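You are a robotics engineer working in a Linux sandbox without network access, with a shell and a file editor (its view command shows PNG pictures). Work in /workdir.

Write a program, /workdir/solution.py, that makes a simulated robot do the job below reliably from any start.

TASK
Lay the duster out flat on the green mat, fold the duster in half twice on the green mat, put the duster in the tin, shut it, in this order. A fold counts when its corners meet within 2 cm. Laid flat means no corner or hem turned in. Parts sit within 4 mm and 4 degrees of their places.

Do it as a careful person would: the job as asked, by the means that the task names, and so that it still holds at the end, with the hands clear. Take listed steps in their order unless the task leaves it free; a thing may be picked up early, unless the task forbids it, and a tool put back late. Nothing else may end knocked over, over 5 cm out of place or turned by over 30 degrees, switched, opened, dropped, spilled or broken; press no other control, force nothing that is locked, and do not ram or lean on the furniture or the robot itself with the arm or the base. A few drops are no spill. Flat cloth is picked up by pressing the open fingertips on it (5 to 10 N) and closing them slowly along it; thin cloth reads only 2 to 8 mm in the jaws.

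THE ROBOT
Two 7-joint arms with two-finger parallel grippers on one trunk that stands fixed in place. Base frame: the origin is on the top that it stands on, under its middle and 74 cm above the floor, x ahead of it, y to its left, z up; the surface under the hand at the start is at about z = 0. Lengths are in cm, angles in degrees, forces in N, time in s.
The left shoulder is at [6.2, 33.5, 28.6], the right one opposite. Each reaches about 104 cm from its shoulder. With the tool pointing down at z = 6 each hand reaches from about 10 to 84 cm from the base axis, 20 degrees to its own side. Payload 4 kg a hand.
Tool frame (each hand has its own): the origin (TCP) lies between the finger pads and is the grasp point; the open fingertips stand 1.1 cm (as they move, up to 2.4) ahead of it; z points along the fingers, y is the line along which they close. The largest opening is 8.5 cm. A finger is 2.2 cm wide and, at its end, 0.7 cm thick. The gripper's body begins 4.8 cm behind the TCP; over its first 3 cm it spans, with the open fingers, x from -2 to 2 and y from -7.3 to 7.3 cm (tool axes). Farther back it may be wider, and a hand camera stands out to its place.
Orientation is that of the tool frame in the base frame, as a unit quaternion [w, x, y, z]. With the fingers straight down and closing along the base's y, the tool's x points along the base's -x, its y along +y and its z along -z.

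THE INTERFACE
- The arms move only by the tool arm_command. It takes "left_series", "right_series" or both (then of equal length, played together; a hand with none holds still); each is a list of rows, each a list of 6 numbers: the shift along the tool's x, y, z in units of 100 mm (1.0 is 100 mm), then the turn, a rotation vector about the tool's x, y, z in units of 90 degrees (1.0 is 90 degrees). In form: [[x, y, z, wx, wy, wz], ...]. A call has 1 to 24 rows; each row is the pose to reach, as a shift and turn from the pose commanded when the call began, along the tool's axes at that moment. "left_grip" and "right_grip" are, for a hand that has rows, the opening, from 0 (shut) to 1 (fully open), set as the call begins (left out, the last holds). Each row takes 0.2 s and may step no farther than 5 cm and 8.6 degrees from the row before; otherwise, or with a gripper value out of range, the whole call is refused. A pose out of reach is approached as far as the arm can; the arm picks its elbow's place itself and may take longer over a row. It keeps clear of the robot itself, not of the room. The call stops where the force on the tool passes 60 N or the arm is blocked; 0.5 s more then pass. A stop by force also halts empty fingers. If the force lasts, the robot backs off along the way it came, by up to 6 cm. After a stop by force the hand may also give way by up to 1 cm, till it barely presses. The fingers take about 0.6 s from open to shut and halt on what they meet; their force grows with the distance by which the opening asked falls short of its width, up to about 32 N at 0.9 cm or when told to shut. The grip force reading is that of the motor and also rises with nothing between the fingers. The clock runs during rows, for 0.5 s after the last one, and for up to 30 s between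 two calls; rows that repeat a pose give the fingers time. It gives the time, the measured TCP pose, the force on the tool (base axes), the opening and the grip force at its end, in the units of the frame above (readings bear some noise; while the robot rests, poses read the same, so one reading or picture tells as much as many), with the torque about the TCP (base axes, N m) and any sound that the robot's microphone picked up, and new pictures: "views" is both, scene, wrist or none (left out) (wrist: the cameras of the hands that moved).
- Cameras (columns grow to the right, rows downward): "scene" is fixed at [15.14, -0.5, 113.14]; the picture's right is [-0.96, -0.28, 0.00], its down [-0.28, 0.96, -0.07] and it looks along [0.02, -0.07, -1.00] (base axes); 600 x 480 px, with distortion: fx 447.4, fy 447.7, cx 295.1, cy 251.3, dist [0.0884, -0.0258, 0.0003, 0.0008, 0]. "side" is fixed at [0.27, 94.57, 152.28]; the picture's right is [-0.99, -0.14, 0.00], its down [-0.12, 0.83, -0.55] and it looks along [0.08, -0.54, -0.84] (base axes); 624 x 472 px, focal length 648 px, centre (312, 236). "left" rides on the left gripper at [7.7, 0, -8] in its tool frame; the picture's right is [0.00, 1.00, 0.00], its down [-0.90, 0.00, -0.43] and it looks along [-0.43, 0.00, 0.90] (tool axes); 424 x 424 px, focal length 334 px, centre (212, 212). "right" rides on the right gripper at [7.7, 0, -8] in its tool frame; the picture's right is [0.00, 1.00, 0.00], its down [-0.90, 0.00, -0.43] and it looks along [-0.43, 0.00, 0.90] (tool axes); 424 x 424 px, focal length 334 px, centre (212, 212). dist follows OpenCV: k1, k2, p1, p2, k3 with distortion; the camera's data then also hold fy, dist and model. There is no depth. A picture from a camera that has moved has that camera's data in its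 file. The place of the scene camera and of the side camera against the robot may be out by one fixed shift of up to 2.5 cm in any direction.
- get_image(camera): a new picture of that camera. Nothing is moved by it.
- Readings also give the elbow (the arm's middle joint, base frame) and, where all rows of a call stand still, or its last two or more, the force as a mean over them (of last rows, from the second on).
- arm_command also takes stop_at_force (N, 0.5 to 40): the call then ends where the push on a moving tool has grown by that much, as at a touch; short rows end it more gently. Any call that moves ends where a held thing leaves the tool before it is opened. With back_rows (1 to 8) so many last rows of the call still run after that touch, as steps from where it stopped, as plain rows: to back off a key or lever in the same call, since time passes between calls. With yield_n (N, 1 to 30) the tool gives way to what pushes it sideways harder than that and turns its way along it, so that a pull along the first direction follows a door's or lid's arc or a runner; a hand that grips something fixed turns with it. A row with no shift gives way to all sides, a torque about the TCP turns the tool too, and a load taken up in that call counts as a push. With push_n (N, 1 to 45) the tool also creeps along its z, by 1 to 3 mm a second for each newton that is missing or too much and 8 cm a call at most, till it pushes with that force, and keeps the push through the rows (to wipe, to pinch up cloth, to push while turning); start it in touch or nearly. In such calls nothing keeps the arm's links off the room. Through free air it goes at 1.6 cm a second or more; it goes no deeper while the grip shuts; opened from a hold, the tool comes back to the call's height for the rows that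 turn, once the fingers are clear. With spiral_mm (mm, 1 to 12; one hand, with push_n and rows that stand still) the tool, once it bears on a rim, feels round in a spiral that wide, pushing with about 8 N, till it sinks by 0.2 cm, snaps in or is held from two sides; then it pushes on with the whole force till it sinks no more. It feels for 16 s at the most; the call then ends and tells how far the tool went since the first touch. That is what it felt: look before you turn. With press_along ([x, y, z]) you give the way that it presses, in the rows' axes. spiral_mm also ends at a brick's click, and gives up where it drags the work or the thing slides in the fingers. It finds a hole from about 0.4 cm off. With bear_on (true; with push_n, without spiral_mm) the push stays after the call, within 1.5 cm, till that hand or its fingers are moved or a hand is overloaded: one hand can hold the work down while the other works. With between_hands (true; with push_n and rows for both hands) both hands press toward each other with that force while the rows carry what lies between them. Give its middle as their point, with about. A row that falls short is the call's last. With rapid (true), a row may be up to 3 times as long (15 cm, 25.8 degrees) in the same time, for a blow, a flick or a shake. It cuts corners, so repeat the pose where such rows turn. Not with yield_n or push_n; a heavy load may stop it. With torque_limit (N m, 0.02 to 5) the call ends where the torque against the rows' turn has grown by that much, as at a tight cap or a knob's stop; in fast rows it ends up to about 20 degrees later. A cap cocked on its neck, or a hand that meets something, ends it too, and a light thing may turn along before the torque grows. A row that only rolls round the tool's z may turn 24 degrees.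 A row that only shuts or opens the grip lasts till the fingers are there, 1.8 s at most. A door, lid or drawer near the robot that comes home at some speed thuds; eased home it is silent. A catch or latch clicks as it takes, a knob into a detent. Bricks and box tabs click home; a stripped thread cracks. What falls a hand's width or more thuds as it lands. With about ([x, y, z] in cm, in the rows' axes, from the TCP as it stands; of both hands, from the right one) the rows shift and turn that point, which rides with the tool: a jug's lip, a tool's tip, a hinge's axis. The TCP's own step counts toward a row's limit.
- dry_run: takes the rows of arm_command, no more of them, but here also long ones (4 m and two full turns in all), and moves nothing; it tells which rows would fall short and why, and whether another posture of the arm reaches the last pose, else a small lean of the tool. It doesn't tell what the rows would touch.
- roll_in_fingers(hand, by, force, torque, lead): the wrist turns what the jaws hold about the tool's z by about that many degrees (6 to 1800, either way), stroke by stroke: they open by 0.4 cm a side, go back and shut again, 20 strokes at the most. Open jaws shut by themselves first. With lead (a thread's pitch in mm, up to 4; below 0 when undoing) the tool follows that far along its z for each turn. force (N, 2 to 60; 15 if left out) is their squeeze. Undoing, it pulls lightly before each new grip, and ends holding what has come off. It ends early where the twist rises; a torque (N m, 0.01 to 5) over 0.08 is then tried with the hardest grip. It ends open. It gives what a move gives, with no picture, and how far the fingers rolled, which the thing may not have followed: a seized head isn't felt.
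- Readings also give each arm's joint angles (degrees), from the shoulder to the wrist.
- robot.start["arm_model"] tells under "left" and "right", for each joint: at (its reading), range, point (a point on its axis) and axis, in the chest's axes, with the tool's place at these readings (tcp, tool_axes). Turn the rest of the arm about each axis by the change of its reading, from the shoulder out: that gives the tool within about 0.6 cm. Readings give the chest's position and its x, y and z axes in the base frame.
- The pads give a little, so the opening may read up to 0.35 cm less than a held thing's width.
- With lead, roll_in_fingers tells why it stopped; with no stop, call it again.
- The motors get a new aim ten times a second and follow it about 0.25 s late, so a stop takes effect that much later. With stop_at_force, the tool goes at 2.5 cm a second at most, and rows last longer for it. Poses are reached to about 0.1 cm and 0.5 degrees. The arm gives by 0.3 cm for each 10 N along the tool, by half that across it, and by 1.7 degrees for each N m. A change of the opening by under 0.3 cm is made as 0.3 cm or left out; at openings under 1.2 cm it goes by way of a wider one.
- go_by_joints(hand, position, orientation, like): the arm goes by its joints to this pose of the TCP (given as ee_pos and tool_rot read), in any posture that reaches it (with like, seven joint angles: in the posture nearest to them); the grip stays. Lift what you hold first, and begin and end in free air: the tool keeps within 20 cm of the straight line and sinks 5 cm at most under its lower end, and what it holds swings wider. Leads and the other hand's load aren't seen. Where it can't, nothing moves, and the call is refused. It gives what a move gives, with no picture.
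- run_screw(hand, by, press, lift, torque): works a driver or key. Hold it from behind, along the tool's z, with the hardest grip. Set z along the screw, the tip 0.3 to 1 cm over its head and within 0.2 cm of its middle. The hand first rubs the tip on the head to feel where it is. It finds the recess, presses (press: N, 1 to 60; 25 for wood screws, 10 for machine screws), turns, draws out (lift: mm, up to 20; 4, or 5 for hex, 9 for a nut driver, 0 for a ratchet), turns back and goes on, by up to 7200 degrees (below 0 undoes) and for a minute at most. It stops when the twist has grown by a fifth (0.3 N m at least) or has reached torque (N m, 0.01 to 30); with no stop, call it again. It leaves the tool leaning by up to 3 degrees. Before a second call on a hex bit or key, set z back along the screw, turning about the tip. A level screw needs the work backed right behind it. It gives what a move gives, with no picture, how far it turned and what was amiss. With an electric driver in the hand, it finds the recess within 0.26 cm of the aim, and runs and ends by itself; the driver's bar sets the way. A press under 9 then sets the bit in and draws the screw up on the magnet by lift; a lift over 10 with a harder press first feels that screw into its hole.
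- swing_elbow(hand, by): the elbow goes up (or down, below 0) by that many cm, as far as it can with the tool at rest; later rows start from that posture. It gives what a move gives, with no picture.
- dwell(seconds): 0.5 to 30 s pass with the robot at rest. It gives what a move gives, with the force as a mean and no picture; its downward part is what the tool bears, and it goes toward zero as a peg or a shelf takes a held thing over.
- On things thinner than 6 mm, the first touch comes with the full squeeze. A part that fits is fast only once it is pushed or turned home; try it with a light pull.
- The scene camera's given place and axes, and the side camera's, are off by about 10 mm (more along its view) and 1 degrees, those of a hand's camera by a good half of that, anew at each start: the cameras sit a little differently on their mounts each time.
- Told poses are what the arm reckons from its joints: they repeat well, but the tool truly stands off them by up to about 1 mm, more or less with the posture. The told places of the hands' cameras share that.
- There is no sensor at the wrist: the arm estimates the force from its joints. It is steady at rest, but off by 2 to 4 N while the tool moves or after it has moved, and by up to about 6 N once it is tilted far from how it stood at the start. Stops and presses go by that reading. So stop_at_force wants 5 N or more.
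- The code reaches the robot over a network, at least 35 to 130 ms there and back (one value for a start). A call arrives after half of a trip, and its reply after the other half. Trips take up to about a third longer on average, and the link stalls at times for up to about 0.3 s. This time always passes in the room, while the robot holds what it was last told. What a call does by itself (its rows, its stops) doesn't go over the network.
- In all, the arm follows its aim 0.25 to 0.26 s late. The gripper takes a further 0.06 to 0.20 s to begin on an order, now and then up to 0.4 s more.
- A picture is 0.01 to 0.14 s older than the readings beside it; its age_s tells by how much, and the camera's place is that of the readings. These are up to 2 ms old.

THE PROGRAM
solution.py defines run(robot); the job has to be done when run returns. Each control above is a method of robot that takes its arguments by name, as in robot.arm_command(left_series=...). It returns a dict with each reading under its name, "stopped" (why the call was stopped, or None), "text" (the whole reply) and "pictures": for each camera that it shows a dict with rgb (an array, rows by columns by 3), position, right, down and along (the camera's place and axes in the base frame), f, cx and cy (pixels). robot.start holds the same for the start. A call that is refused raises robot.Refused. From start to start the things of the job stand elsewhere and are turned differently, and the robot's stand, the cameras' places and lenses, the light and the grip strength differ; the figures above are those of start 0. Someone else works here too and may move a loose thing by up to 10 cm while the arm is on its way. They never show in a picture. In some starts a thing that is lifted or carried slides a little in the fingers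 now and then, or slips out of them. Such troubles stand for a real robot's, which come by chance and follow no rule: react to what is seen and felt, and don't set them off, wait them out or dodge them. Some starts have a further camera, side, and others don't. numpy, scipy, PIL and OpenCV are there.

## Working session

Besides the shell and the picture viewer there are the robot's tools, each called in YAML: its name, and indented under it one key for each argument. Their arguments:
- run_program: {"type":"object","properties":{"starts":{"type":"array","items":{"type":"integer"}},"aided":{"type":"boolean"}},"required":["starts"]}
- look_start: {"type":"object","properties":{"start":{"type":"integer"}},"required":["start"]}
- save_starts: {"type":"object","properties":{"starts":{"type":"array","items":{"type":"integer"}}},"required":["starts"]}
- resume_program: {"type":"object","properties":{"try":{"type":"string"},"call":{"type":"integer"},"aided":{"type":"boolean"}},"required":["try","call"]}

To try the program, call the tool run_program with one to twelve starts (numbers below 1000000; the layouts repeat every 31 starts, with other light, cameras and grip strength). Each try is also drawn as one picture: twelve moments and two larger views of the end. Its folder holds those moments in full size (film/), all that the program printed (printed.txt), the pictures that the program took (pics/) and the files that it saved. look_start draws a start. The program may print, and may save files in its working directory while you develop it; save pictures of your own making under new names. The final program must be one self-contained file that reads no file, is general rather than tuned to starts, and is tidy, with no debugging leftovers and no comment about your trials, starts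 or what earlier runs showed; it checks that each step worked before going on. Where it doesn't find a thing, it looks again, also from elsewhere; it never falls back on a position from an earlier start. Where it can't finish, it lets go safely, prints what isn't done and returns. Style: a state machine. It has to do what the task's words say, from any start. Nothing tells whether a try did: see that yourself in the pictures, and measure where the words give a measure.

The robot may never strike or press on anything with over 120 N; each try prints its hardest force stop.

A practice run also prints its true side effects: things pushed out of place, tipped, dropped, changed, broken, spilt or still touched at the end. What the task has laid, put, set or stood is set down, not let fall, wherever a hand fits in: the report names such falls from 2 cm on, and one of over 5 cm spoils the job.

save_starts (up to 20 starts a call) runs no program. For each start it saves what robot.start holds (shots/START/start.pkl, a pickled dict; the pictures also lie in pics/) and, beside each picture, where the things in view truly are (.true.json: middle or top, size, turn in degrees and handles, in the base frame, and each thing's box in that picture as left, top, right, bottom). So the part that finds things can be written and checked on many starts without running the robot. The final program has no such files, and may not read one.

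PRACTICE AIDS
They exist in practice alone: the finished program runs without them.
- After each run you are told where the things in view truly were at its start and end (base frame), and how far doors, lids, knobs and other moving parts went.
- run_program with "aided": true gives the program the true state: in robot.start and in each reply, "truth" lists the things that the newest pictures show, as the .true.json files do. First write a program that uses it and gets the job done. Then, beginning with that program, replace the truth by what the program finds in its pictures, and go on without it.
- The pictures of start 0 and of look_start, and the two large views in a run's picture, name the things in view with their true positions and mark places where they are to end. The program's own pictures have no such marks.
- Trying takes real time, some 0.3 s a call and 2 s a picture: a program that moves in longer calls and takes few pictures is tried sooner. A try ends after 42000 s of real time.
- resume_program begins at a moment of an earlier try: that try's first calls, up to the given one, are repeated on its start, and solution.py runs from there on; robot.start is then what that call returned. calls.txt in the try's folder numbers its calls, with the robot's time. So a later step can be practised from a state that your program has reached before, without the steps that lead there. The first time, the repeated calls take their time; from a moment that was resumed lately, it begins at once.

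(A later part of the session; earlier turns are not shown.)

```bash
cd /workdir && wc -l dev/*.py | tail -30 && cat mk.sh && cat dev/flat.py
```

```text
    51 dev/eyes.py
    91 dev/fake.py
   168 dev/flat.py
    50 dev/fold.py
    60 dev/fold2.py
    40 dev/fold3.py
    47 dev/fold4.py
     1 dev/full.py
   242 dev/hands.py
    62 dev/lay1.py
    12 dev/lid1.py
    21 dev/lid2.py
   181 dev/main.py
    70 dev/s10.py
    50 dev/sc1.py
    86 dev/sc2.py
   126 dev/scene.py
   206 dev/sight.py
    28 dev/spy.py
    33 dev/st4.py
    43 dev/st5.py
    24 dev/st6.py
    43 dev/st7.py
    50 dev/st8.py
    37 dev/st9.py
   154 dev/tin.py
   134 dev/tri.py
   100 dev/two.py
    68 dev/x3.py
  2871 total
cd /workdir/dev; cat core.py sight.py cloth.py arms.py eyes.py scene.py hands.py flat.py fold.py tin.py main.py > ../final.py
if [ -n "$1" ]; then cat ../final.py spy.py x3.py $1.py > ../solution.py; else cp ../final.py ../solution.py; fi; cd ..; python3 -m py_compile solution.py


# ---------------------------------------------------------------- laying flat

POSTS = (((6, 33), 4.7), ((0, 0), 5.4), ((6, -33), 4.7))
# The edge that the fingers hold ends so far ahead of them.
FLOP = 4.5
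# Distance before the end and height of the hands on their way down; the lower hem first skims the table.
LAY_PATH = ((32, 30), (31, 24.8), (26, 23.2), (21, 20), (15, 15), (8, 9), (2.5, 4.2), (0, 2.0))
# Places against the mat's middle, each with the height at which hanging cloth passes it.
DRAG_PATH = (((6, -22), 38), ((9, -10), 25), ((15, 1), 13), ((16.7, 15), 4.5))


def spare(sheet, mat):
    """How far (cm) a sheet lies inside the mat and off the robot's feet."""
    feet = [sheet.outside(np.array(centre)) - radius for centre, radius in POSTS]
    return min(0.5 - mat.outside(sheet.corners()).max(), *feet)


def resting_place(sheet, mat):
    """The place on the mat that has room for a sheet and takes the least turning."""
    def cost(v):
        room = min(spare(Rect(v[:2], v[2], sheet.size), mat), 1.5)
        return ((v[2] - sheet.yaw) / 40)**2 + dist(v[:2], sheet.centre) / 200 - room

    starts = [np.r_[mat.centre, sheet.yaw + turn] for turn in (-30, 0, 30)]
    fits = [minimize(cost, v, method="Nelder-Mead", options={"initial_simplex": v + np.eye(4, 3) * 3, "xatol": 0.05})
            for v in starts]
    v = min(fits, key=lambda fit: fit.fun).x
    return Rect(v[:2], v[2], sheet.size)


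class Spreader:
    """Opens the duster and places it on the mat."""

    def __init__(self, hands):
        self.hands, self.arms, self.scene = hands, hands.arms, hands.scene

    def trail(self, hand, inward, hanging):
        """Draws the cloth that one hand holds over the mat, so that it trails behind and opens."""
        start = self.arms.where(hand)
        route, place, facing = [start + UP * max((38 if hanging else 4) - start[2], 0)], start[:2], inward
        for spot, z in DRAG_PATH[0 if hanging else 1:]:
            spot = self.scene.mat.at(*spot)
            facing = nearest(heading(place - spot) if len(route) > hanging else self.scene.mat.yaw - 105, facing)
            yaw = start[3] + facing - inward
            route.append(pose(spot, z if hanging else 4.5, yaw + roll_excess(hand, spot, yaw)))
            place = spot
        self.hands.carry({hand: route + [route[-1] + pose(3.5 * unit(facing), -3.3, 0)]})
        self.arms.hold([hand], 2, grip={hand: 3.0})
        self.hands.lift(hand)

    def drag(self, outline, attempt):
        """Takes the duster by one point and trails it: flat where it lies before the mat, else hanging."""
        mat, tin = self.scene.mat, self.scene.tin
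        way = unit(mat.yaw + 75)
        tips = outline.tips + [outline.farthest(heading(way) + turn) for turn in (0, -90, 180, 90)]
        hanging = attempt > 1 or (outline.centre - mat.centre) @ way > -15 or tin.outside(outline.rim).min() < 0.5
        if tin.outside(outline.centre) < 0:
            tips = [Tip(tin.centre - ON_TOP.depth * unit(tin.yaw), tin.yaw, 0)]
            self.scene.mind(self.scene.lid)
        plans = []
        for tip in tips:
            later = [(mat.at(*DRAG_PATH[-1][0]), nearest(mat.yaw - 97 - tip.inward, 0))]
            hand, p, cost = self.hands.nearer_hand(tip, ON_TOP, later, "left")
            plans.append((cost - 3 * tip.quality - (0 if hanging else tip.place @ way), hand, p, tip))
        plans.sort(key=lambda plan: plan[0])
        _, hand, p, tip = plans[attempt % 2 if hanging and len(plans) > 1 else 0]
        self.scene.park(OTHER[hand])
        self.hands.take(hand, p, tip, ON_TOP, outline)
        self.trail(hand, tip.inward, hanging)
        self.scene.mind(tin, self.scene.lid)
        self.scene.duster = mat.at(11, -2)

    def plan_lay(self, outline, gentle, skip):
        """A pair of tips to lift the duster by: the best but for skip, or None if there is none."""
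        tips = outline.tips + [outline.farthest(direction) for direction in range(0, 360, 45)]
        lines = []
        for right, left in product(tips, repeat=2):
            line = left.place - right.place
            along, length = nearest(heading(line), 45), np.linalg.norm(line)
            if 12 < length < SIDE + 2 and -55 < along < 130:
                side = np.sign(cross(line, outline.centre - right.place))
                askew = nearest(np.array([right.inward - side * 45, left.inward - side * 135]), along) - along
                merit = (right.quality + 0.1) * (left.quality + 0.1) * np.exp(-askew @ askew / 60**2)
                whole_hem = 0.15 + np.exp(-((outline.between(right.place, left.place) - HEM) / 2.2)**2)
                merit *= whole_hem * min(length / SIDE, 1)**2 * (1 if side > 0 else 0.4)
                lines.append((merit, along, {"left": left, "right": right}))
        plans = []
        for merit, along, tips in sorted(lines, key=lambda line: -line[0])[:8]:
            pinches, later, sheet = {}, {}, self.laying_place()
            for hand, side in zip(HANDS, (1, -1)):
                off = nearest(along + 90 + side * 90 - tips[hand].inward, 0)
                square = tips[hand].quality > 0.3 and 15 < abs(off) < 85 and not gentle
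                pinches[hand] = AT_CORNER._replace(askew=45 * np.sign(off)) if square else ON_TOP._replace(askew=off)
                later[hand] = [(sheet.at(side * (12.8 - pinches[hand].aside), SIDE / 2), sheet.yaw - along + off - pinches[hand].askew)]
            pair = Pair(self.hands, tips, pinches, later)
            if pair.cost < 14:
                plans.append((merit * np.exp(-pair.cost / 8), pair))
        return sorted(plans, key=lambda plan: -plan[0])[skip % len(plans)][1] if plans else None

    def laying_place(self):
        """Where both hands have room to lay the duster down: over the mat's far edge."""
        return Rect(self.scene.mat.at(8, -3.5), self.scene.mat.yaw + 14, SIDE)

    def lay(self, outline, pair):
        """Lifts the duster by two tips till it hangs, stretches it and trails it down."""
        sheet, along = self.laying_place(), pair.along
        pair.take(outline)
        taut = SIDE - 0.8 - sum(pinch.aside for pinch in pair.pinches.values())
        pair.span = min(pair.span, taut - 4)
        pair.go([(pair.middle, 5, pair.along, 0)])
        for hand in HANDS:
            pair.yaws[hand] += nearest(along - pair.tips[hand].inward - pair.pinches[hand].askew, 0, 180) + pair.along - along
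        stops = [(sheet.at(0, SIDE / 2 - FLOP - before), z, sheet.yaw, 0) for before, z in LAY_PATH]
        pair.go([(pair.middle, 20, pair.along, 0), (sheet.at(2, -12), 34, sheet.yaw, 0)])
        pair.stretch(taut)
        pair.go(stops[:1])
        pair.go(stops[1:], step=1.8)
        pair.release(5.0)
        self.scene.duster = sheet.centre

    def tug(self, outline, tip, shift, turn=0.0, curl=0.0, depth=PRESSING.depth):
        """Slides a tip along under the pressing fingertips, then strokes outward over what curls up there."""
        arms, end = self.arms, tip.place + shift + depth * unit(tip.inward + turn)
        hand, p, _ = self.hands.nearer_hand(tip, PRESSING._replace(depth=depth), [(end, turn)], "right")
        self.scene.park(OTHER[hand])
        self.hands.compare(self.hands.hover(hand, p, PRESSING.opening), outline)
        push = arms.bear_on(hand, p, PRESSING.opening, PRESSING.push) + PRESSING.push
        rows = arms.steer({hand: turned(arms.where(hand), end, turn)}, fixed_end=False)
        arms.press(hand, arms.trace(rows, 0.9, 6)[hand], push)
        if curl:
            raised = arms.where(hand) + 0.75 * UP
            stroke = arms.trace({hand: [raised, raised - pose((depth + curl) * unit(tip.inward), 0, 0)]}, 0.9)
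            arms.play({hand: stroke[hand][:1 + np.cumprod(arms.margin(stroke)[1:] > 0.8).sum()]})
        self.hands.lift(hand)
        self.scene.duster = outline.centre + shift / 2

    def smooth(self, outline, sheet, tips, skip):
        """Draws the duster out where it falls shortest, at a corner or at the middle of a side.

        A ridge or a curl is drawn out at its own end. What is tucked under unrolls when the other end is drawn away.
        """
        plain = np.array([tip.quality for tip in tips])
        plain = np.r_[plain, (plain + np.roll(plain, 1)) / 2]
        tips = tips + [Tip(outline.rim_toward(outline.centre, way), way + 180, 0) for way in sheet.yaw + np.arange(0, 360, 90)]
        short = np.repeat([DIAGONAL, SIDE], 4) / 2 - [dist(tip.place, outline.centre) for tip in tips]
        opposite = [2, 3, 0, 1, 6, 7, 4, 5]
        across = short + short[opposite]
        tucked = (across > 2.8) & (np.minimum(plain, plain[opposite]) < 0.5)
        costs = [self.hands.nearer_hand(tip, PRESSING, (), "right")[2] / 4 + 0.3 * unit(tip.inward)[1] for tip in tips]
        k = np.argsort(costs - across - np.where(tucked, 2 * plain, short / 2))[skip % len(tips)]
        unrolling = tucked[k] and plain[k] > plain[opposite[k]]
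        pull, curl = (across[k] + 1.5, 0) if unrolling else (across[k], np.clip(across[k], 0.5, 3))
        self.tug(outline, tips[k], -pull * unit(tips[k].inward), curl=curl)

    def rub_out(self, outline, tip):
        """Unrolls a corner whose very tip is turned under: rubs it inward, then draws it out by the freed tip."""
        way = 2.8 * unit(tip.inward)
        self.tug(outline, tip, way, depth=0.8)
        self.tug(outline, Tip(tip.place + way / 2, tip.inward, 0), -1.2 * way, depth=1.2)

    def place(self, outline, sheet, tips):
        """Slides the flat duster wholly onto the mat, by the corner that has the longest way out."""
        goal = resting_place(sheet, self.scene.mat)
        shifts = goal.corners() - [tip.place for tip in tips]
        k = np.argmin([shift @ unit(tip.inward) - np.linalg.norm(shift) / 2 for shift, tip in zip(shifts, tips)])
        self.tug(outline, tips[k], shifts[k], goal.yaw - sheet.yaw)
```

```bash
cd /workdir && cat dev/main.py && cat dev/st9.py && cat dev/x3.py && cat dev/spy.py
```

```text
# ---------------------------------------------------------------- the job

MOST_STEPS = 48
LEFT_TO_DO = {"find_things": 0, "make_room": 0, "spread": 0, "fold_once": 1, "fold_twice": 1, "check_folds": 1,
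              "put_back": 2, "stow": 2, "check_tin": 2, "shut": 3, "check_lid": 3}
STEPS = ("laying the duster flat on the mat", "folding it twice", "putting it in the tin", "shutting the tin")


class Job:
    """The state machine. Each state looks whether the step before it has worked, acts, and names the next."""

    def __init__(self, robot):
        self.robot, self.arms = robot, Arms(robot)
        self.eyes = Eyes(robot, self.arms)
        self.scene = Scene(self.arms, self.eyes)
        self.hands = Hands(self.arms, self.eyes, self.scene)
        self.spreader = Spreader(self.hands)
        self.tin_moves = self.drags = self.lays = self.tugs = self.rubs = self.idle = self.troubles = 0
        self.least_flaw = np.inf
        self.flat = self.tin_home = None
        self.pressed_home = False

    def run(self):
        state = "find_things"
        for _ in range(MOST_STEPS):
            try:
                state, self.troubles = getattr(self, state)(), 0
            except (Trouble, self.robot.Refused) as trouble:
                print(f"{state}: {trouble}")
                self.troubles += 1
                self.let_go()
                state = "spread" if state == "fold_once" else state
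            if state == "done":
                return
        print("Not done:", ", ".join(STEPS[LEFT_TO_DO[state]:]))

    def let_go(self):
        """Sets down whatever the hands still hold and takes them clear."""
        arms = self.arms
        try:
            for hand in HANDS:
                if not arms.holds(hand):
                    arms.hold([hand], 1, grip={hand: max(arms.width(hand), 2.5)})
                    if arms.where(hand)[2] < 8:
                        self.hands.lift(hand)
            holding = [hand for hand in HANDS if arms.holds(hand)]
            if len(holding) == 1 and arms.where(holding[0])[2] > 8 and arms.width(holding[0]) < 2:
                self.scene.park(OTHER[holding[0]])
                self.spreader.trail(holding[0], self.scene.mat.yaw - 105, hanging=True)
            elif holding:
                arms.move({hand: arms.where(hand) * (1 - UP) + 1.5 * UP for hand in holding}, step=0.5, stop_at_force=5)
                arms.hold(holding, 2, grip={hand: arms.width(hand) + 2.2 for hand in holding})
                self.hands.lift(*holding)
        except (Trouble, self.robot.Refused):
            arms.hold(HANDS, 2, grip=dict.fromkeys(HANDS, 4.0))
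        self.scene.mind(*(box for box in (self.scene.tin, self.scene.lid) if box))

    def start_over(self):
        self.least_flaw, self.tugs, self.lays = np.inf, 0, self.lays + 2
        return "make_room"

    def shift_tin(self, zones, worth):
        """Moves the tin out of some zones, as near its own place as they allow; False if it may stay."""
        scene = self.scene
        scene.measure(scene.tin)
        self.tin_home = self.tin_home or Rect(scene.tin.centre, scene.tin.yaw, TIN_SIDE)
        goal, gain = free_place(scene.tin, self.tin_home, scene.lid, zones)
        self.tin_moves = self.tin_moves + 1 if gain > worth and self.tin_moves < 3 else 0
        if self.tin_moves:
            move_tin(self.arms, scene, goal)
        return self.tin_moves > 0

    def find_things(self):
        self.arms.set_posture("right", PARK["right"])
        self.scene.find_mat()
        self.scene.find_boxes()
        return "make_room"

    def make_room(self):
        mat = self.scene.mat
        zones = [Rect(mat.at(5, -2), mat.yaw, mat.size + [10, 12]), Rect(mat.at(0, -30), mat.yaw, (28, 24))]
        return "make_room" if self.shift_tin(zones, 12) else "spread"

    def spread(self):
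        spreader, mat, outline = self.spreader, self.scene.mat, self.scene.find_duster()
        sheet = outline.fit((SIDE, SIDE))
        tips = outline.corner_tips(sheet)
        share, (slack, bulge) = outline.share(sheet), outline.flaws(tips)
        flaw = max(slack, 1.4 * bulge, 40 * (0.985 - share))
        self.idle = self.idle + 1 if flaw > self.least_flaw - 0.15 else 0
        self.least_flaw, self.tugs = min(flaw, self.least_flaw), self.tugs + 1
        placed = spare(sheet, mat) > -0.4 - 0.15 * self.tugs
        allowed = 3.2 if self.idle >= 3 else min(1.0 + 0.15 * (self.lays + self.tugs) + 1.0 * (not placed), 3.2)
        blunt = [tip for tip in tips if 0 < tip.quality < 0.55]
        if flaw < 2.5 and blunt and self.rubs < 2:
            self.rubs += 1
            spreader.rub_out(outline, min(blunt, key=lambda tip: tip.quality))
            return "spread"
        if flaw < allowed and placed:
            self.flat = outline, tips
            return "fold_once"
        if flaw < allowed and self.tugs < 12:
            self.least_flaw = np.inf
            spreader.place(outline, sheet, tips)
        elif flaw < 7.5 and bulge < 2.9 and self.idle < (3 if flaw < 3.2 else 2) and self.tugs < 10:
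            spreader.smooth(outline, sheet, tips, self.idle + self.troubles)
        else:
            self.least_flaw, self.tugs = np.inf, 0
            heaped = outline.centre[1] < mat.centre[1] - 22 or self.scene.tin.outside(outline.centre) < 0
            pair = None if heaped else spreader.plan_lay(outline, self.lays > 0 and share < 0.62, self.troubles)
            if pair:
                self.lays += 1
                spreader.lay(outline, pair)
            else:
                self.drags += 1
                spreader.drag(outline, self.drags - 1)
        return "spread"

    def fold_once(self):
        self.tugs = 0
        fold_sheet(self.hands, *self.flat)
        return "fold_twice"

    def folded_shape(self, outline, length):
        """The rectangle that the duster fills when folded to a length, or None where its corners do not meet."""
        shape = outline.fit((FOLDED, length))
        short, over = outline.misfit(shape)
        return shape if short < 2.2 and over < 1.5 else None

    def fold_twice(self):
        mat, outline = self.scene.mat, self.scene.find_duster()
        strip = outline.fit((SIDE, FOLDED)).facing(mat.yaw + 90)
        short, over = outline.misfit(strip)
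        if strip.size[0] < SIDE or mat.outside(strip.corners()).max() > 2.5 or over > 2 or short > 5.5 - self.tugs:
            return self.start_over()
        if short > 1.6 + self.tugs / 2:
            self.tugs += 1
            straighten_strip(self.spreader, outline, strip)
            return "fold_twice"
        fold_strip(self.hands, outline, strip)
        return "check_folds"

    def check_folds(self):
        return "put_back" if self.folded_shape(self.scene.find_duster(), FOLDED) else self.start_over()

    def put_back(self):
        return "put_back" if self.shift_tin([Rect(self.scene.duster, self.scene.mat.yaw, FOLDED + 3)], 3) else "stow"

    def stow(self):
        outline = self.scene.find_duster()
        packet = self.folded_shape(outline, FOLDED)
        if packet is None:
            return self.start_over()
        stow_packet(self.hands, outline, packet.facing(self.scene.mat.yaw - 90))
        return "check_tin"

    def check_tin(self):
        sight = self.scene.measure(self.scene.tin)
        return "shut" if lies_in_tin(sight, self.scene.tin) else self.start_over()

    def shut(self):
        self.scene.measure(self.scene.lid)
        self.pressed_home = put_lid_on(self.arms, self.scene)
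        return "check_lid"

    def check_lid(self):
        tin, lid, knob = self.scene.tin, self.scene.lid, self.scene.find_knob()
        if self.pressed_home and dist(knob, tin.centre) < 1.2:
            return "done"
        self.pressed_home = False
        if tin.outside(knob) < TIN_SIDE / np.sqrt(2) and dist(knob, lid.centre) > 3:
            take_lid_off(self.arms, self.scene, knob)
            return "check_lid"
        lid.centre = knob
        return "check_tin"


def run(robot):
    Job(robot).run()

STARTS=[int(s) for s in '155 157 158 160 161 162 163 165 167 169 173 181'.split()]
def idx(): return STARTS.index(startno()) if startno() in STARTS else startno()%12
LIMIT.update(t=900,real=3700)
_begin=begin
def begin(robot):
    global AT_PACKET,FLIP_ASIDE
    AT_PACKET=AT_PACKET._replace(push=[10.,15.][idx()//2%2])
    FLIP_ASIDE=[8.0,9.0][idx()%2]
    return _begin(robot)
_take_packet=take_packet
def take_packet(hands,outline,packet):
    note('>> S%d'%(idx()//2%2)); return _take_packet(hands,outline,packet)
watch(None,'straighten_strip',True)
_p2=Arms.play
def play2(self,rows,*a,**k):
    if LIMIT.get('look')==2 and VIEWS and not a and 'views' not in k and list(rows)==['right'] and rows['right'][-1][2]<8 and 'push_n' not in k: k['views']='wrist'
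    return _p2(self,rows,*a,**k)
Arms.play=play2
def looking(name,level):
    f=getattr(Job,name)
    def g(self):
        LIMIT['look']=level; note('>> V aside',FLIP_ASIDE,'layers',FLIP_SHORT)
        try: return f(self)
        finally: LIMIT['look']=0
    setattr(Job,name,g)
looking('fold_twice',2); looking('stow',1)
_so=Job.start_over
def start_over(self):
    print('START OVER')
    if self.arms.reading['time']>450: raise Enough
    return _so(self)
Job.start_over=start_over
if os.environ.get('V')=='2':
    def run(robot):
        job=begin(robot); job.find_things(); job.make_room(); job.scene.duster=np.array([24,15.]); job.fold_twice(); job.scene.duster=np.array([24,22.])
        job.robot._r.poly=Rect((24.7,22),0,14.2).corners(); job.put_back(); job.stow()

import os, sys, traceback, builtins
ROBOT=None; VIEWS=not os.environ.get('V')
def startno(): return int(os.getcwd().split('start')[-1])
def note(*a): ROBOT.note(*a)
def print(*a): builtins.print(*a); note('PRINT',*a)
def fmt(v):
    if isinstance(v,Rect): return f'R({v.centre.round(2).tolist()} {v.yaw:.1f} {v.size.round(1).tolist()} t{v.top:.1f})'
    if isinstance(v,Tip): return f'Tip({v.place.round(1).tolist()} {v.inward:.0f} q{v.quality:.2f})'
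    if isinstance(v,Outline): return f'Outline(a{v.area/784:.3f} open{v.open.mean() if len(v.open) else 0:.2f} {fmt(v.tips)})'
    if isinstance(v,Pair): return f'Pair(c{v.cost:.1f} along{v.along:.0f} {fmt(v.tips)} {fmt(v.poses)})'
    if isinstance(v,np.ndarray): return str(v.round(1).tolist())
    if isinstance(v,(list,tuple)): return '['+' '.join(fmt(x) for x in v)+']'
    if isinstance(v,dict): return '{'+' '.join(f'{k}:{fmt(x)}' for k,x in v.items())+'}'
    if isinstance(v,(float,np.floating)): return f'{v:.2f}'
    if isinstance(v,(str,int,bool,np.bool_,type(None))): return str(v)
    return '.'
def watch(owner,name,before=False):
    f=globals()[name] if owner is None else getattr(owner,name)
    def g(*a,**k):
        if before: note('>>',name,fmt([x for x in a if not isinstance(x,Outline)]))
        r=f(*a,**k)
        if not before: note('==',name,fmt([x for x in a if not isinstance(x,Outline)]),'->',fmt(r))
        return r
    if owner is None: globals()[name]=g
    else: setattr(owner,name,staticmethod(g) if isinstance(owner.__dict__[name],staticmethod) else g)
_play=Arms.play
def play(self,rows,*a,**k):
    m=self.margin(rows)
    if len(m)>6 or m.min()<1: self.robot.note('  margin',m.min().round(1),'at',m.argmin(),'of',len(m),{h:np.round(r[-1]).tolist() for h,r in rows.items()})
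    if m.min()<0.5 and os.environ.get('V'):
        for i in range(len(m)):
            if m[i]<0.5: builtins.print(self.robot.n+1,i,m[i].round(1),[(h[0],rows[h][i].round().astype(int).tolist(),float(clearance(h,rows[h][i],self.boxes).round(1)[0]),int(joint_margin(h,rows[h][i])[0])) for h in rows])
    if (len(rows)==2 or LIMIT.get('look') and self.holds(next(iter(rows)))) and not a and 'views' not in k and 'push_n' not in k and VIEWS: k['views']='both'
    return _play(self,rows,*a,**k)
Arms.play=play
def dump(job,state):
    sc=job.scene
    _pk.dump(dict(state=state,gains=job.eyes.gains,fixes=job.eyes.fixes,shut=job.arms.shut,duster=sc.duster,
        rects={k:getattr(sc,k) and vars(getattr(sc,k)) for k in('mat','tin','lid')},
        home=job.tin_home and vars(job.tin_home),job={k:v for k,v in vars(job).items() if isinstance(v,(int,bool))}),open(f'state{job.robot.n:03d}.pk','wb'))
def load(job,path):
    d=_pk.load(open(path,'rb')); sc=job.scene
    job.eyes.gains,job.eyes.fixes,job.arms.shut,sc.duster=d['gains'],d['fixes'],d['shut'],d['duster']
    for k,v in d['rects'].items(): setattr(sc,k,v and Rect(**v))
    vars(job).update(d['job']); job.tin_home=d['home'] and Rect(**d['home']); sc.mind(sc.tin,sc.lid); dump(job,d['state']); return d['state']
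class Enough(BaseException): pass
LIMIT=dict(t=900,real=4500)
def staged(name):
    f=getattr(Job,name)
    def g(self):
        if self.arms.reading['time']-self.robot.start['time']>LIMIT['t'] or _tm.time()-self.robot.t0>LIMIT['real']: raise Enough
        note('STATE',name,'after call',self.robot.n,'t',self.arms.reading['time']); dump(self,name)
        if os.environ.get('V'): builtins.print('STATE',name,self.robot.n,self.arms.reading['time'])
        return f(self)
    setattr(Job,name,g)
for _n in LEFT_TO_DO: staged(_n)
for _o,_n in ((Outline,'misfit'),(Outline,'flaws'),(Outline,'differs'),(Scene,'follow'),(Scene,'find_duster'),(Spreader,'plan_lay'),(Hands,'hover'),(Arms,'pinch'),
              (None,'free_place'),(None,'lies_in_tin'),(None,'put_lid_on'),(Scene,'find_knob'),(None,'knob_in'),(None,'resting_place')): watch(_o,_n)
for _o,_n in ((Spreader,'drag'),(Spreader,'lay'),(Spreader,'tug'),(Spreader,'smooth'),(Spreader,'place'),(Spreader,'trail'),(Pair,'take'),(Pair,'stretch'),(Pair,'release'),(Hands,'take'),(Hands,'scoop'),(None,'move_tin'),(None,'take_lid_off'),(Job,'let_go')): watch(_o,_n,True)
def begin(robot):
    global ROBOT
    ROBOT=Spy(robot); return Job(ROBOT)
def guarded(f,*a):
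    try: f(*a)
    except Enough: print('ENOUGH')
    except Exception: print(traceback.format_exc())
def run(robot): guarded(begin(robot).run)


import pickle as _pk, time as _tm
class Spy:
    def __init__(s,r):
        s._r=r; s.start=r.start; s.Refused=r.Refused; s.n=0; s.t0=_tm.time(); s.f=open('log.txt','w'); s.truth={}; s._keep(r.start)
    def note(s,*a): s.f.write(' '.join(map(str,a))+'\n'); s.f.flush()
    def _keep(s,r):
        for t in r.get('truth',[]) or []: s.truth[t['name']]=t if 'centre' in t else s.truth.get(t['name'],t)
        if r.get('pictures'):
            d=dict(r); d['pictures']={c:dict(p,rgb=cv2.imencode('.png',p['rgb'])[1]) for c,p in r['pictures'].items()}
            _pk.dump(d,open(f'r{s.n:03d}.pkl','wb'))
            for t in r.get('truth',[]) or []:
                if t['name'][:3]=='tin' and 'centre' in t: s.note('    B',t['name'],t['centre'],t['yaw'],t['tilt'])
                if t['name']=='duster': s.note('    T',t['own_corners'],'top',t['top_z'],'open',t['lies_open'],{k:v for k,v in t.items() if k not in('name','own_corners','top_z','lies_open','corners','box','centre')} or '')
    def __getattr__(s,name):
        def f(**k):
            s.n+=1
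            try: r=getattr(s._r,name)(**k)
            except s.Refused as e: s.note(s.n,name,'REFUSED',e); raise
            o={a:b for a,b in k.items() if not a.endswith('series') and a not in('press_along','orientation','like') and b!='none'}
            s.note(s.n,name[:4],f"t={r.get('time')} real={_tm.time()-s.t0:.0f}",o,(r.get('stopped') or '')[:110], r['text'][:300] if name=='dry_run' else [l for l in r['text'].split('\n') if 'reach' in l or not l.startswith(('time','left','right','chest')) and 'stopped' not in l] or '')
            for h in HANDS:
                if (h+'_series' in k or k.get('hand')==h) and h+'_ee_pos' in r:
                    s.note('   ',h[0],r[h+'_ee_pos'],'F',r[h+'_wrist_force'],*(('M',r[h+'_wrist_torque']) if 'push_n' in k else ()),'w',r[h+'_grip_width'],r[h+'_finger_force'],'q',[round(x) for x in r[h+'_joint angles']],'e',[round(x) for x in r[h+'_elbow']])
            s._keep(r)
            return r
        return f
```

```bash
cd /workdir && cat dev/hands.py dev/fold.py
```

```text
# ---------------------------------------------------------------- taking hold of cloth

# How far in from the edge the fingers stand, their opening and push, by how much the ridge that they gather is
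# turned from the inward direction, and how far along that ridge they are set off. Two fingers on the cloth gather
# its top layer alone; to gather all, one stands on the mat beside it, lower by the layers' thickness. The hand may be
# turned by up to the leeway where it lacks room.
Pinch = namedtuple("Pinch", "depth opening push askew aside layers leeway", defaults=[0, 0.0, 0.0, 24])
ON_TOP = Pinch(3.0, 3.6, 7.5)
AT_HEM = Pinch(2.0, 3.6, 7.5)
AT_CORNER = Pinch(1.7, 4.0, 7.0, 45, 3.7, leeway=10)
AT_CREASE = Pinch(1.1, 3.6, 7.5, 90, 0.0, 0.25)
AT_PACKET = Pinch(1.7, 5.7, 15.0, 90, 0.0, 0.6)
PRESSING = Pinch(4.0, 0.6, 5.0, leeway=66)
LEANS = np.array([pose((0, 0), 0, 0, lean, toward) for lean in (12, 26) for toward in range(0, 360, 45)] + [0 * UP])
# The hand that takes an edge by its faces: how far it reaches in, its opening, its tilt about the edge, its lean along
# it, and its roll while it goes in under the raised corner.
SCOOP_DEPTH, SCOOP_OPENING, SCOOP_TILT, SCOOP_LEAN, SCOOP_ROLL = 3.5, 7.0, -45.0, 15.0, 32.0
# How far from the crease it goes in, where it closes to a slot that combs the layers out, and where it grips them.
SCOOP_ENTRY, COMB_START, COMB_END, COMB_SLOT = 4.8, 6.6, 10.0, 0.42
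# The hand that raises the corner: how far from the crease it pinches, and how it turns and leans to make way.
RAISE_ASIDE, RAISE_TURN, RAISE_LEAN = 0.9, -25.0, np.array([34.0, -14.0])
# Its distance from the edge and from the crease, its height, and the share of that turn and lean.
RAISE_PATH = ((2.8, 1.1, 2.5, 0.3), (3.3, 1.5, 4.3, 0.65), (4.0, 2.0, 6.0, 1))
LOWER_PATH = ((3.3, 1.6, 4.6, 1), (2.8, 1.1, 2.6, 1))
LEAVE_PATH = ((5, 0.5, 5.5, 1), (9, -1, 12, 0.7))


def edge_on(place, z, inward, opening, tilt, roll=0.0):
    """The pose of the right hand, tilted about an edge, that has its outer fingertip at a place and height."""
    along, way = np.r_[unit(inward - 90), 0], np.r_[unit(inward), 0]
    turns = Rot.from_rotvec([-tilt * along, SCOOP_LEAN * way, roll * UP[:3]], degrees=True)
    side, across, body = (turns[0] * turns[1] * turns[2]).apply([along, way, UP[:3]])
    drawn_back = FINGER_LINK - np.sqrt(FINGER_LINK**2 - max(opening / 2 - FINGER, 0)**2)
    middle = np.r_[place, z] + opening / 2 * across - drawn_back * body
    p = pose(middle, middle[2], 0, np.degrees(np.arccos(body[2])), heading(body))
    p[3] = heading(lean_matrix(p[None])[0].T @ side)
    return unwound("right", p)


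class Hands:
    """The ways in which a hand takes, carries and lets go of cloth."""

    def __init__(self, arms, eyes, scene):
        self.arms, self.eyes, self.scene = arms, eyes, scene
        self.wary = True

    def options(self, hand, tip, pinch, later=()):
        """Poses with both fingertips level for a pinch at a tip, the best first, and their costs.

        later holds the (place, turn) pairs that the hand is to go on to.
        """
        axis = tip.inward + pinch.askew
        spot = tip.place + pinch.depth * unit(tip.inward) + pinch.aside * unit(axis)
        twists = np.linspace(-pinch.leeway, pinch.leeway, 5 if pinch.leeway > 10 else 3)
        side, twist, lean = np.array(list(product((0, 180), twists, range(-22, 33, 6)))).T
        heights = 0.3 + self.scene.support(spot) + 1.1 * np.sin(np.radians(abs(lean)))
        poses = unwound(hand, [pose(spot, z, axis + s + t, l, axis + t) for z, s, t, l in zip(heights, side, twist, lean)])
        room = np.minimum(room_for(hand, poses, self.arms.boxes), room_for(hand, poses + 9 * UP, self.arms.boxes) + 1)
        cost = (twist / max(pinch.leeway, 24))**2 + (lean / 14)**2 + (pinch.aside > 0) * (np.minimum(lean, 0) / 6)**2
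        cost = cost + 2 * np.maximum(1.5 - room, 0)**2
        for (xy, turn), yaw in product(later, np.unique(poses[:, 3])):
            ends = pose(xy, 2.5, yaw + turn) + LEANS
            cramped = max(2 - room_for(hand, ends, self.arms.boxes).max(), 0)
            cost[poses[:, 3] == yaw] += (roll_excess(hand, xy, yaw + turn) / 8)**2 + cramped**2 / 2
        return poses[cost.argsort()], np.sort(cost)

    def nearer_hand(self, tip, pinch, later, rather):
        """The hand that can best work alone at a tip, its pose there and the cost of that."""
        best = {hand: [column[0] for column in self.options(hand, tip, pinch, later)] for hand in HANDS}
        hand = min(HANDS, key=lambda h: best[h][1] + 2 * (h != rather))
        return hand, *best[hand]

    def hover(self, hand, p, opening):
        """Takes the hand over pose p, with its camera nearly above the fingertips' place, and looks."""
        over = np.array([p + pose(-back * unit(p[3]), 11, 0) for back in (5, 2.5, 0)])
        room = room_for(hand, over, self.arms.boxes, self.arms.balls(OTHER[hand]))
        self.arms.travel(hand, over[np.minimum(room, 1.5).argmax()], grip={hand: opening})
        return Outline([self.eyes.snap(hand, close=True)], p[:2], 9)

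    def compare(self, close, outline):
        """Gives a step up if the duster has been moved since it was planned, but not twice running."""
        self.wary = not (self.wary and close.differs(outline))
        if not self.wary:
            raise Trouble("the duster is not where it was")

    def take(self, hand, p, tip, pinch, outline):
        """Looks again at a tip of the outline and pinches the cloth there."""
        for attempt in range(3):
            close = self.hover(hand, p, pinch.opening)
            again = close.tip_near(tip.place, 2.5) if tip.quality > 0 else None
            if again is not None:
                p = p + pose(again.place - tip.place, 0, 0)
                tip = again
            elif attempt == 0 and not self.arms.holds(OTHER[hand]):
                self.compare(close, outline)
            if self.arms.pinch(hand, p, pinch.opening, pinch.push + attempt):
                return
            self.back_off(hand, p, tip.inward, pinch.opening)
            p, pinch = p + pose(0.8 * unit(tip.inward), 0, 0), pinch._replace(opening=pinch.opening + 0.5)
        raise Trouble("the duster does not come into the fingers")

    def take_layers(self, hand, inside, inward, pinch, outline, thick=0.0):
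        """Pinches all layers at a fold, which lies straight outward from a place inside the outline.

        The first two pinches are kept only if they are at least so thick.
        """
        def upon(seen):
            spot = seen.rim_toward(inside, inward + 180) + pinch.depth * unit(inward)
            tilt = np.degrees(pinch.layers / (pinch.opening + FINGER))
            return unwound(hand, pose(spot, 0.5, inward - 90, tilt, inward + 180))

        p = upon(outline)
        for attempt in range(4):
            close = self.hover(hand, p, pinch.opening)
            if attempt == 0:
                self.compare(close, outline)
            p = upon(close) if close.area > 20 else p
            least = max(0.7 * pinch.layers - 0.13, thick * (attempt < 2))
            if self.arms.pinch(hand, p, pinch.opening, pinch.push, inward) and self.arms.width(hand) > least:
                return
            self.back_off(hand, p, inward, pinch.opening)
            pinch = pinch._replace(depth=pinch.depth + 0.1, opening=pinch.opening + 0.2)
        raise Trouble("the duster does not come into the fingers")

    def back_off(self, hand, p, inward, opening):
        """Lets go after a pinch at pose p, stroking outward what it has pushed in."""
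        self.arms.hold([hand], 2, grip={hand: opening})
        self.arms.move({hand: [p + UP, p + pose(-2 * unit(inward), 1, 0), p + 6 * UP]}, step=1.5)

    def scoop(self, outline, shape):
        """Takes all layers at a shape's near edge by their faces; gives the place on that edge where it holds them.

        The left hand raises the crease's corner. The right goes in beneath it and slides along under the edge.
        """
        def reaching(aside, depth=SCOOP_DEPTH, z=1.3, opening=SCOOP_OPENING, tilt=SCOOP_TILT, roll=0):
            return edge_on(corner + depth * way + aside * side, z, shape.yaw, opening, tilt, roll)

        def raising(path):
            return [np.r_[corner + depth * way + aside * side, z, yaw + share * RAISE_TURN, share * RAISE_LEAN @ shape.axes()]
                    for depth, aside, z, share in path]

        def close(aside, *widths):
            for width in widths:
                arms.play({"right": np.tile(reaching(aside, opening=max(width, 0.3)), (3, 1))}, grip={"right": width})

        arms, (way, side) = self.arms, shape.axes()
        corner = outline.rim_toward(shape.at(0, COMB_END - FOLDED / 2), shape.yaw + 180) - COMB_END * side
        entry = [reaching(SCOOP_ENTRY, depth, z, tilt=tilt, roll=SCOOP_ROLL)
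                 for depth, z, tilt in ((-13, 9, -12), (-4, 2.5, -38), (-1.5, 1.3, SCOOP_TILT), (SCOOP_DEPTH, 1.3, SCOOP_TILT))]
        arms.travel("right", entry[0], grip={"right": SCOOP_OPENING})
        self.take_layers("left", corner + 6 * way + RAISE_ASIDE * side, shape.yaw, AT_CREASE, outline)
        yaw, aside = arms.where("left")[3], COMB_END
        self.make_sure(arms.move({"left": raising(RAISE_PATH)}, step=1.0, turn=4), "left")
        under = (arms.move({"right": entry[1:3]}, step=2.0, stop_at_force=15)
                 and arms.move({"right": entry[3]}, step=1.0, stop_at_force=15))
        slide = [reaching((SCOOP_ENTRY + COMB_START) / 2, roll=SCOOP_ROLL / 2), reaching(COMB_START)]
        arms.move({"left": raising(LOWER_PATH), "right": slide if under else entry[0]}, step=0.8, turn=4)
        if under:
            close(COMB_START, 4.5, 2.5, 1.2, COMB_SLOT)
            arms.move({"right": reaching(aside, opening=COMB_SLOT)}, step=0.6, stop_at_force=8)
            aside += (arms.where("right") - reaching(aside, opening=COMB_SLOT))[:2] @ side
            close(aside, 0)
        arms.hold(["left"], 2, grip={"left": 2.4})
        arms.move({"left": raising(LEAVE_PATH)})
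        self.scene.park("left")
        if not arms.holds("right") or arms.width("right") < 0.15:
            if under:
                close(aside, 2.5)
                away = [reaching(aside, depth, z, 2.5, tilt) for depth, z, tilt in ((-1, 1.5, -42), (-3, 5, -30), (-3, 11, 0))]
                arms.move({"right": away}, step=1.2)
            raise Trouble("the duster's edge does not come between the fingers")
        return corner + aside * side

    def make_sure(self, arrived, *hands):
        """Makes sure that hands which carry the duster have arrived and still hold it."""
        if not all(self.arms.holds(hand) for hand in hands):
            raise Trouble("the duster slipped out of the fingers")
        if not arrived:
            raise Trouble("the hands were stopped on their way")

    def carry(self, routes, step=2.5, **options):
        self.make_sure(self.arms.glide(routes, fixed_end=False, step=step, **options), *routes)

    def lift(self, *hands):
        self.arms.glide({hand: self.arms.where(hand) + 10 * UP for hand in hands}, fixed_end=False)


class Pair:
    """Both hands holding the duster, on a line that runs from the right hand to the left."""

    def __init__(self, hands, tips, pinches, later):
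        """Plans the grips; later holds, by hand, the (place, turn) pairs that it is to go on to."""
        self.hands, self.arms, self.tips, self.pinches = hands, hands.arms, tips, pinches
        self.along = nearest(heading(tips["left"].place - tips["right"].place), 45)
        (lefts, left_cost), (rights, right_cost) = (hands.options(h, tips[h], pinches[h], later[h]) for h in HANDS)
        i, k, apart = np.indices((10, 10, 3)).reshape(3, -1) * [[1], [1], [12]]
        leaning = rights[k] + np.outer(apart, pose((0, 0), 0, 0, 1, self.along + 180))
        gaps = [ball_gap(arm_balls("left", lefts[i] + z * UP), arm_balls("right", leaning)) for z in (0, 9)]
        cramped = np.maximum(1.5 - np.min(gaps + [room_for("right", leaning, self.arms.boxes) + 1], axis=0), 0)
        cost = left_cost[i] + right_cost[k] + 2 * cramped**2 + (apart / 16)**2
        best = cost.argmin()
        self.cost, self.apart, self.poses = cost[best], apart[best], {"left": lefts[i[best]], "right": rights[k[best]]}

    def take(self, outline):
        arms = self.arms
        self.hands.scene.park("left")
        self.hands.take("right", self.poses["right"], self.tips["right"], self.pinches["right"], outline)
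        self.hands.carry({"right": arms.where("right") + pose((0, 0), 0.4, 0, self.apart, self.along + 180)})
        self.hands.take("left", self.poses["left"], self.tips["left"], self.pinches["left"], outline)
        left, right = (arms.where(hand) for hand in HANDS)
        self.middle, self.span = (left + right)[:2] / 2, dist(left[:2], right[:2])
        self.along = nearest(heading((left - right)[:2]), self.along)
        self.yaws = {"left": left[3] - self.along, "right": right[3] - self.along}
        self.apart = np.clip(1.5 * (20 - self.span), 0, 16)

    def routes(self, stops):
        """Poses for stops of (middle, height, heading of the line, lean to its left)."""
        return {hand: [pose(middle + side * self.span / 2 * unit(along), z, along + self.yaws[hand], lean, along + 90)
                       + pose((0, 0), 0, 0, side * self.apart, along) for middle, z, along, lean in stops]
                for hand, side in (("left", 1), ("right", -1))}

    def go(self, stops, **options):
        self.hands.carry(self.routes(stops), **options)
        self.middle, _, self.along, _ = stops[-1]

    def stretch(self, most):
        """Draws the hands apart till the cloth between them is taut."""
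        goal = self.arms.where("left") + pose((most - self.span) * unit(self.along), 0, 0)
        self.arms.move({"left": goal}, step=0.35, stop_at_force=5)
        self.span = dist(*(self.arms.where(hand)[:2] for hand in HANDS))
        self.apart = np.clip(1.5 * (20 - self.span), 0, 16)

    def release(self, ahead=0.0):
        """Opens the fingers a little, strokes the freed edge down to the line's left and lifts the hands."""
        self.arms.hold(HANDS, 3, grip=dict.fromkeys(HANDS, 2.3))
        if ahead:
            way = unit(self.along + 90)
            self.arms.glide({hand: [self.arms.where(hand) * (1 - UP) + pose(d * way, z, 0) for d, z in ((1.5, 1.0), (ahead, 0.7))]
                             for hand in HANDS}, fixed_end=False, step=1.2)
        self.hands.lift(*HANDS)


# ---------------------------------------------------------------- folding

# Distance before the end, height and lean of the hands while they lay the hanging halves down.
DRAPE_PATH = ((19.7, 15, 15), (18.4, 12.9, 15), (14.4, 11.7, 15), (10, 9.4, 17), (5, 5.3, 21), (0, 1.0, 25))
# Where the hands end that, against the mat's middle.
DRAPE_END = np.array([15.0, -1.9])
# Share of the way, height as a share of it, and tilt of the hand that takes one end of the strip over to the other.
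FLIP_PATH = ((0.03, 0.12, -39), (0.18, 0.3, -25), (0.5, 0.41, -5), (0.75, 0.35, 8), (0.95, 0.2, 12), (1, 0.05, 13))
# Distance, height and tilt of the open hand that then strokes the end down and leaves.
FLIP_STROKE = ((-0.5, 2.0, 8), (1.0, 1.7, 2), (3.8, 1.5, 0), (3.8, 5, 0), (0, 12, 0))
# How far short of the other end it lets go.
FLIP_SHORT = 4.8


def fold_sheet(hands, outline, tips):
    """Lifts the duster along its middle line, turns it by a quarter and lays the hanging halves down together."""
    mat = hands.scene.mat
    corners = np.array([tip.place for tip in tips])
    near, *_, far = sorted((corners + np.roll(corners, 1, 0)) / 2, key=lambda middle: middle @ unit(mat.yaw))
    along = heading(far - near)
    near, far = (outline.rim_toward((near + far) / 2, along + turn) for turn in (180, 0))
    later = {hand: [(mat.at(*DRAPE_END + [0, side * SIDE / 2]), mat.yaw + 90 - along)] for hand, side in zip(HANDS, (1, -1))}
    pair = Pair(hands, {"right": Tip(near, along, 0), "left": Tip(far, along + 180, 0)}, dict.fromkeys(HANDS, AT_HEM), later)
    pair.take(outline)
    pair.go([(pair.middle, 15, pair.along, 0), (mat.at(*DRAPE_END - [9, 0]), 15, mat.yaw + 50, -5)])
    pair.go([(mat.at(*DRAPE_END - [before, 0]), z, mat.yaw + 90, -lean) for before, z, lean in DRAPE_PATH], step=2.0)
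    pair.release()
    hands.scene.duster = mat.at(*DRAPE_END - [5, 0])


def straighten_strip(spreader, outline, strip):
    """Draws out the end of the strip's crease that falls shortest."""
    ends = [(outline.farthest(strip.yaw + turn).place, strip.at(*strip.size * [side, -1] / 2), strip.yaw + turn + 180)
            for side, turn in ((1, -45), (-1, -135))]
    place, corner, inward = max(ends, key=lambda end: dist(*end[:2]))
    spreader.tug(outline, Tip(place, inward, 0), corner - place, curl=0.5)


def fold_strip(hands, outline, strip):
    """Takes the right end of the once folded duster over onto its left end."""
    arms, way = hands.arms, strip.yaw
    near = hands.scoop(outline, strip)
    start, end = near + SCOOP_DEPTH * unit(way), outline.rim_toward(near + FOLDED * unit(way), way) - FLIP_SHORT * unit(way)
    route = [edge_on(start + share * (end - start), 1.1 + z * dist(start, end), way, 0.3, tilt) for share, z, tilt in FLIP_PATH]
    hands.make_sure(arms.move({"right": route}, step=1.5, turn=5), "right")
    arms.hold(["right"], 3, grip={"right": 3.4})
    arms.move({"right": [edge_on(end + d * unit(way), z, way, 3.4, tilt) for d, z, tilt in FLIP_STROKE]}, step=1.2)
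    hands.scene.duster = strip.centre + SIDE / 4 * unit(way)
```

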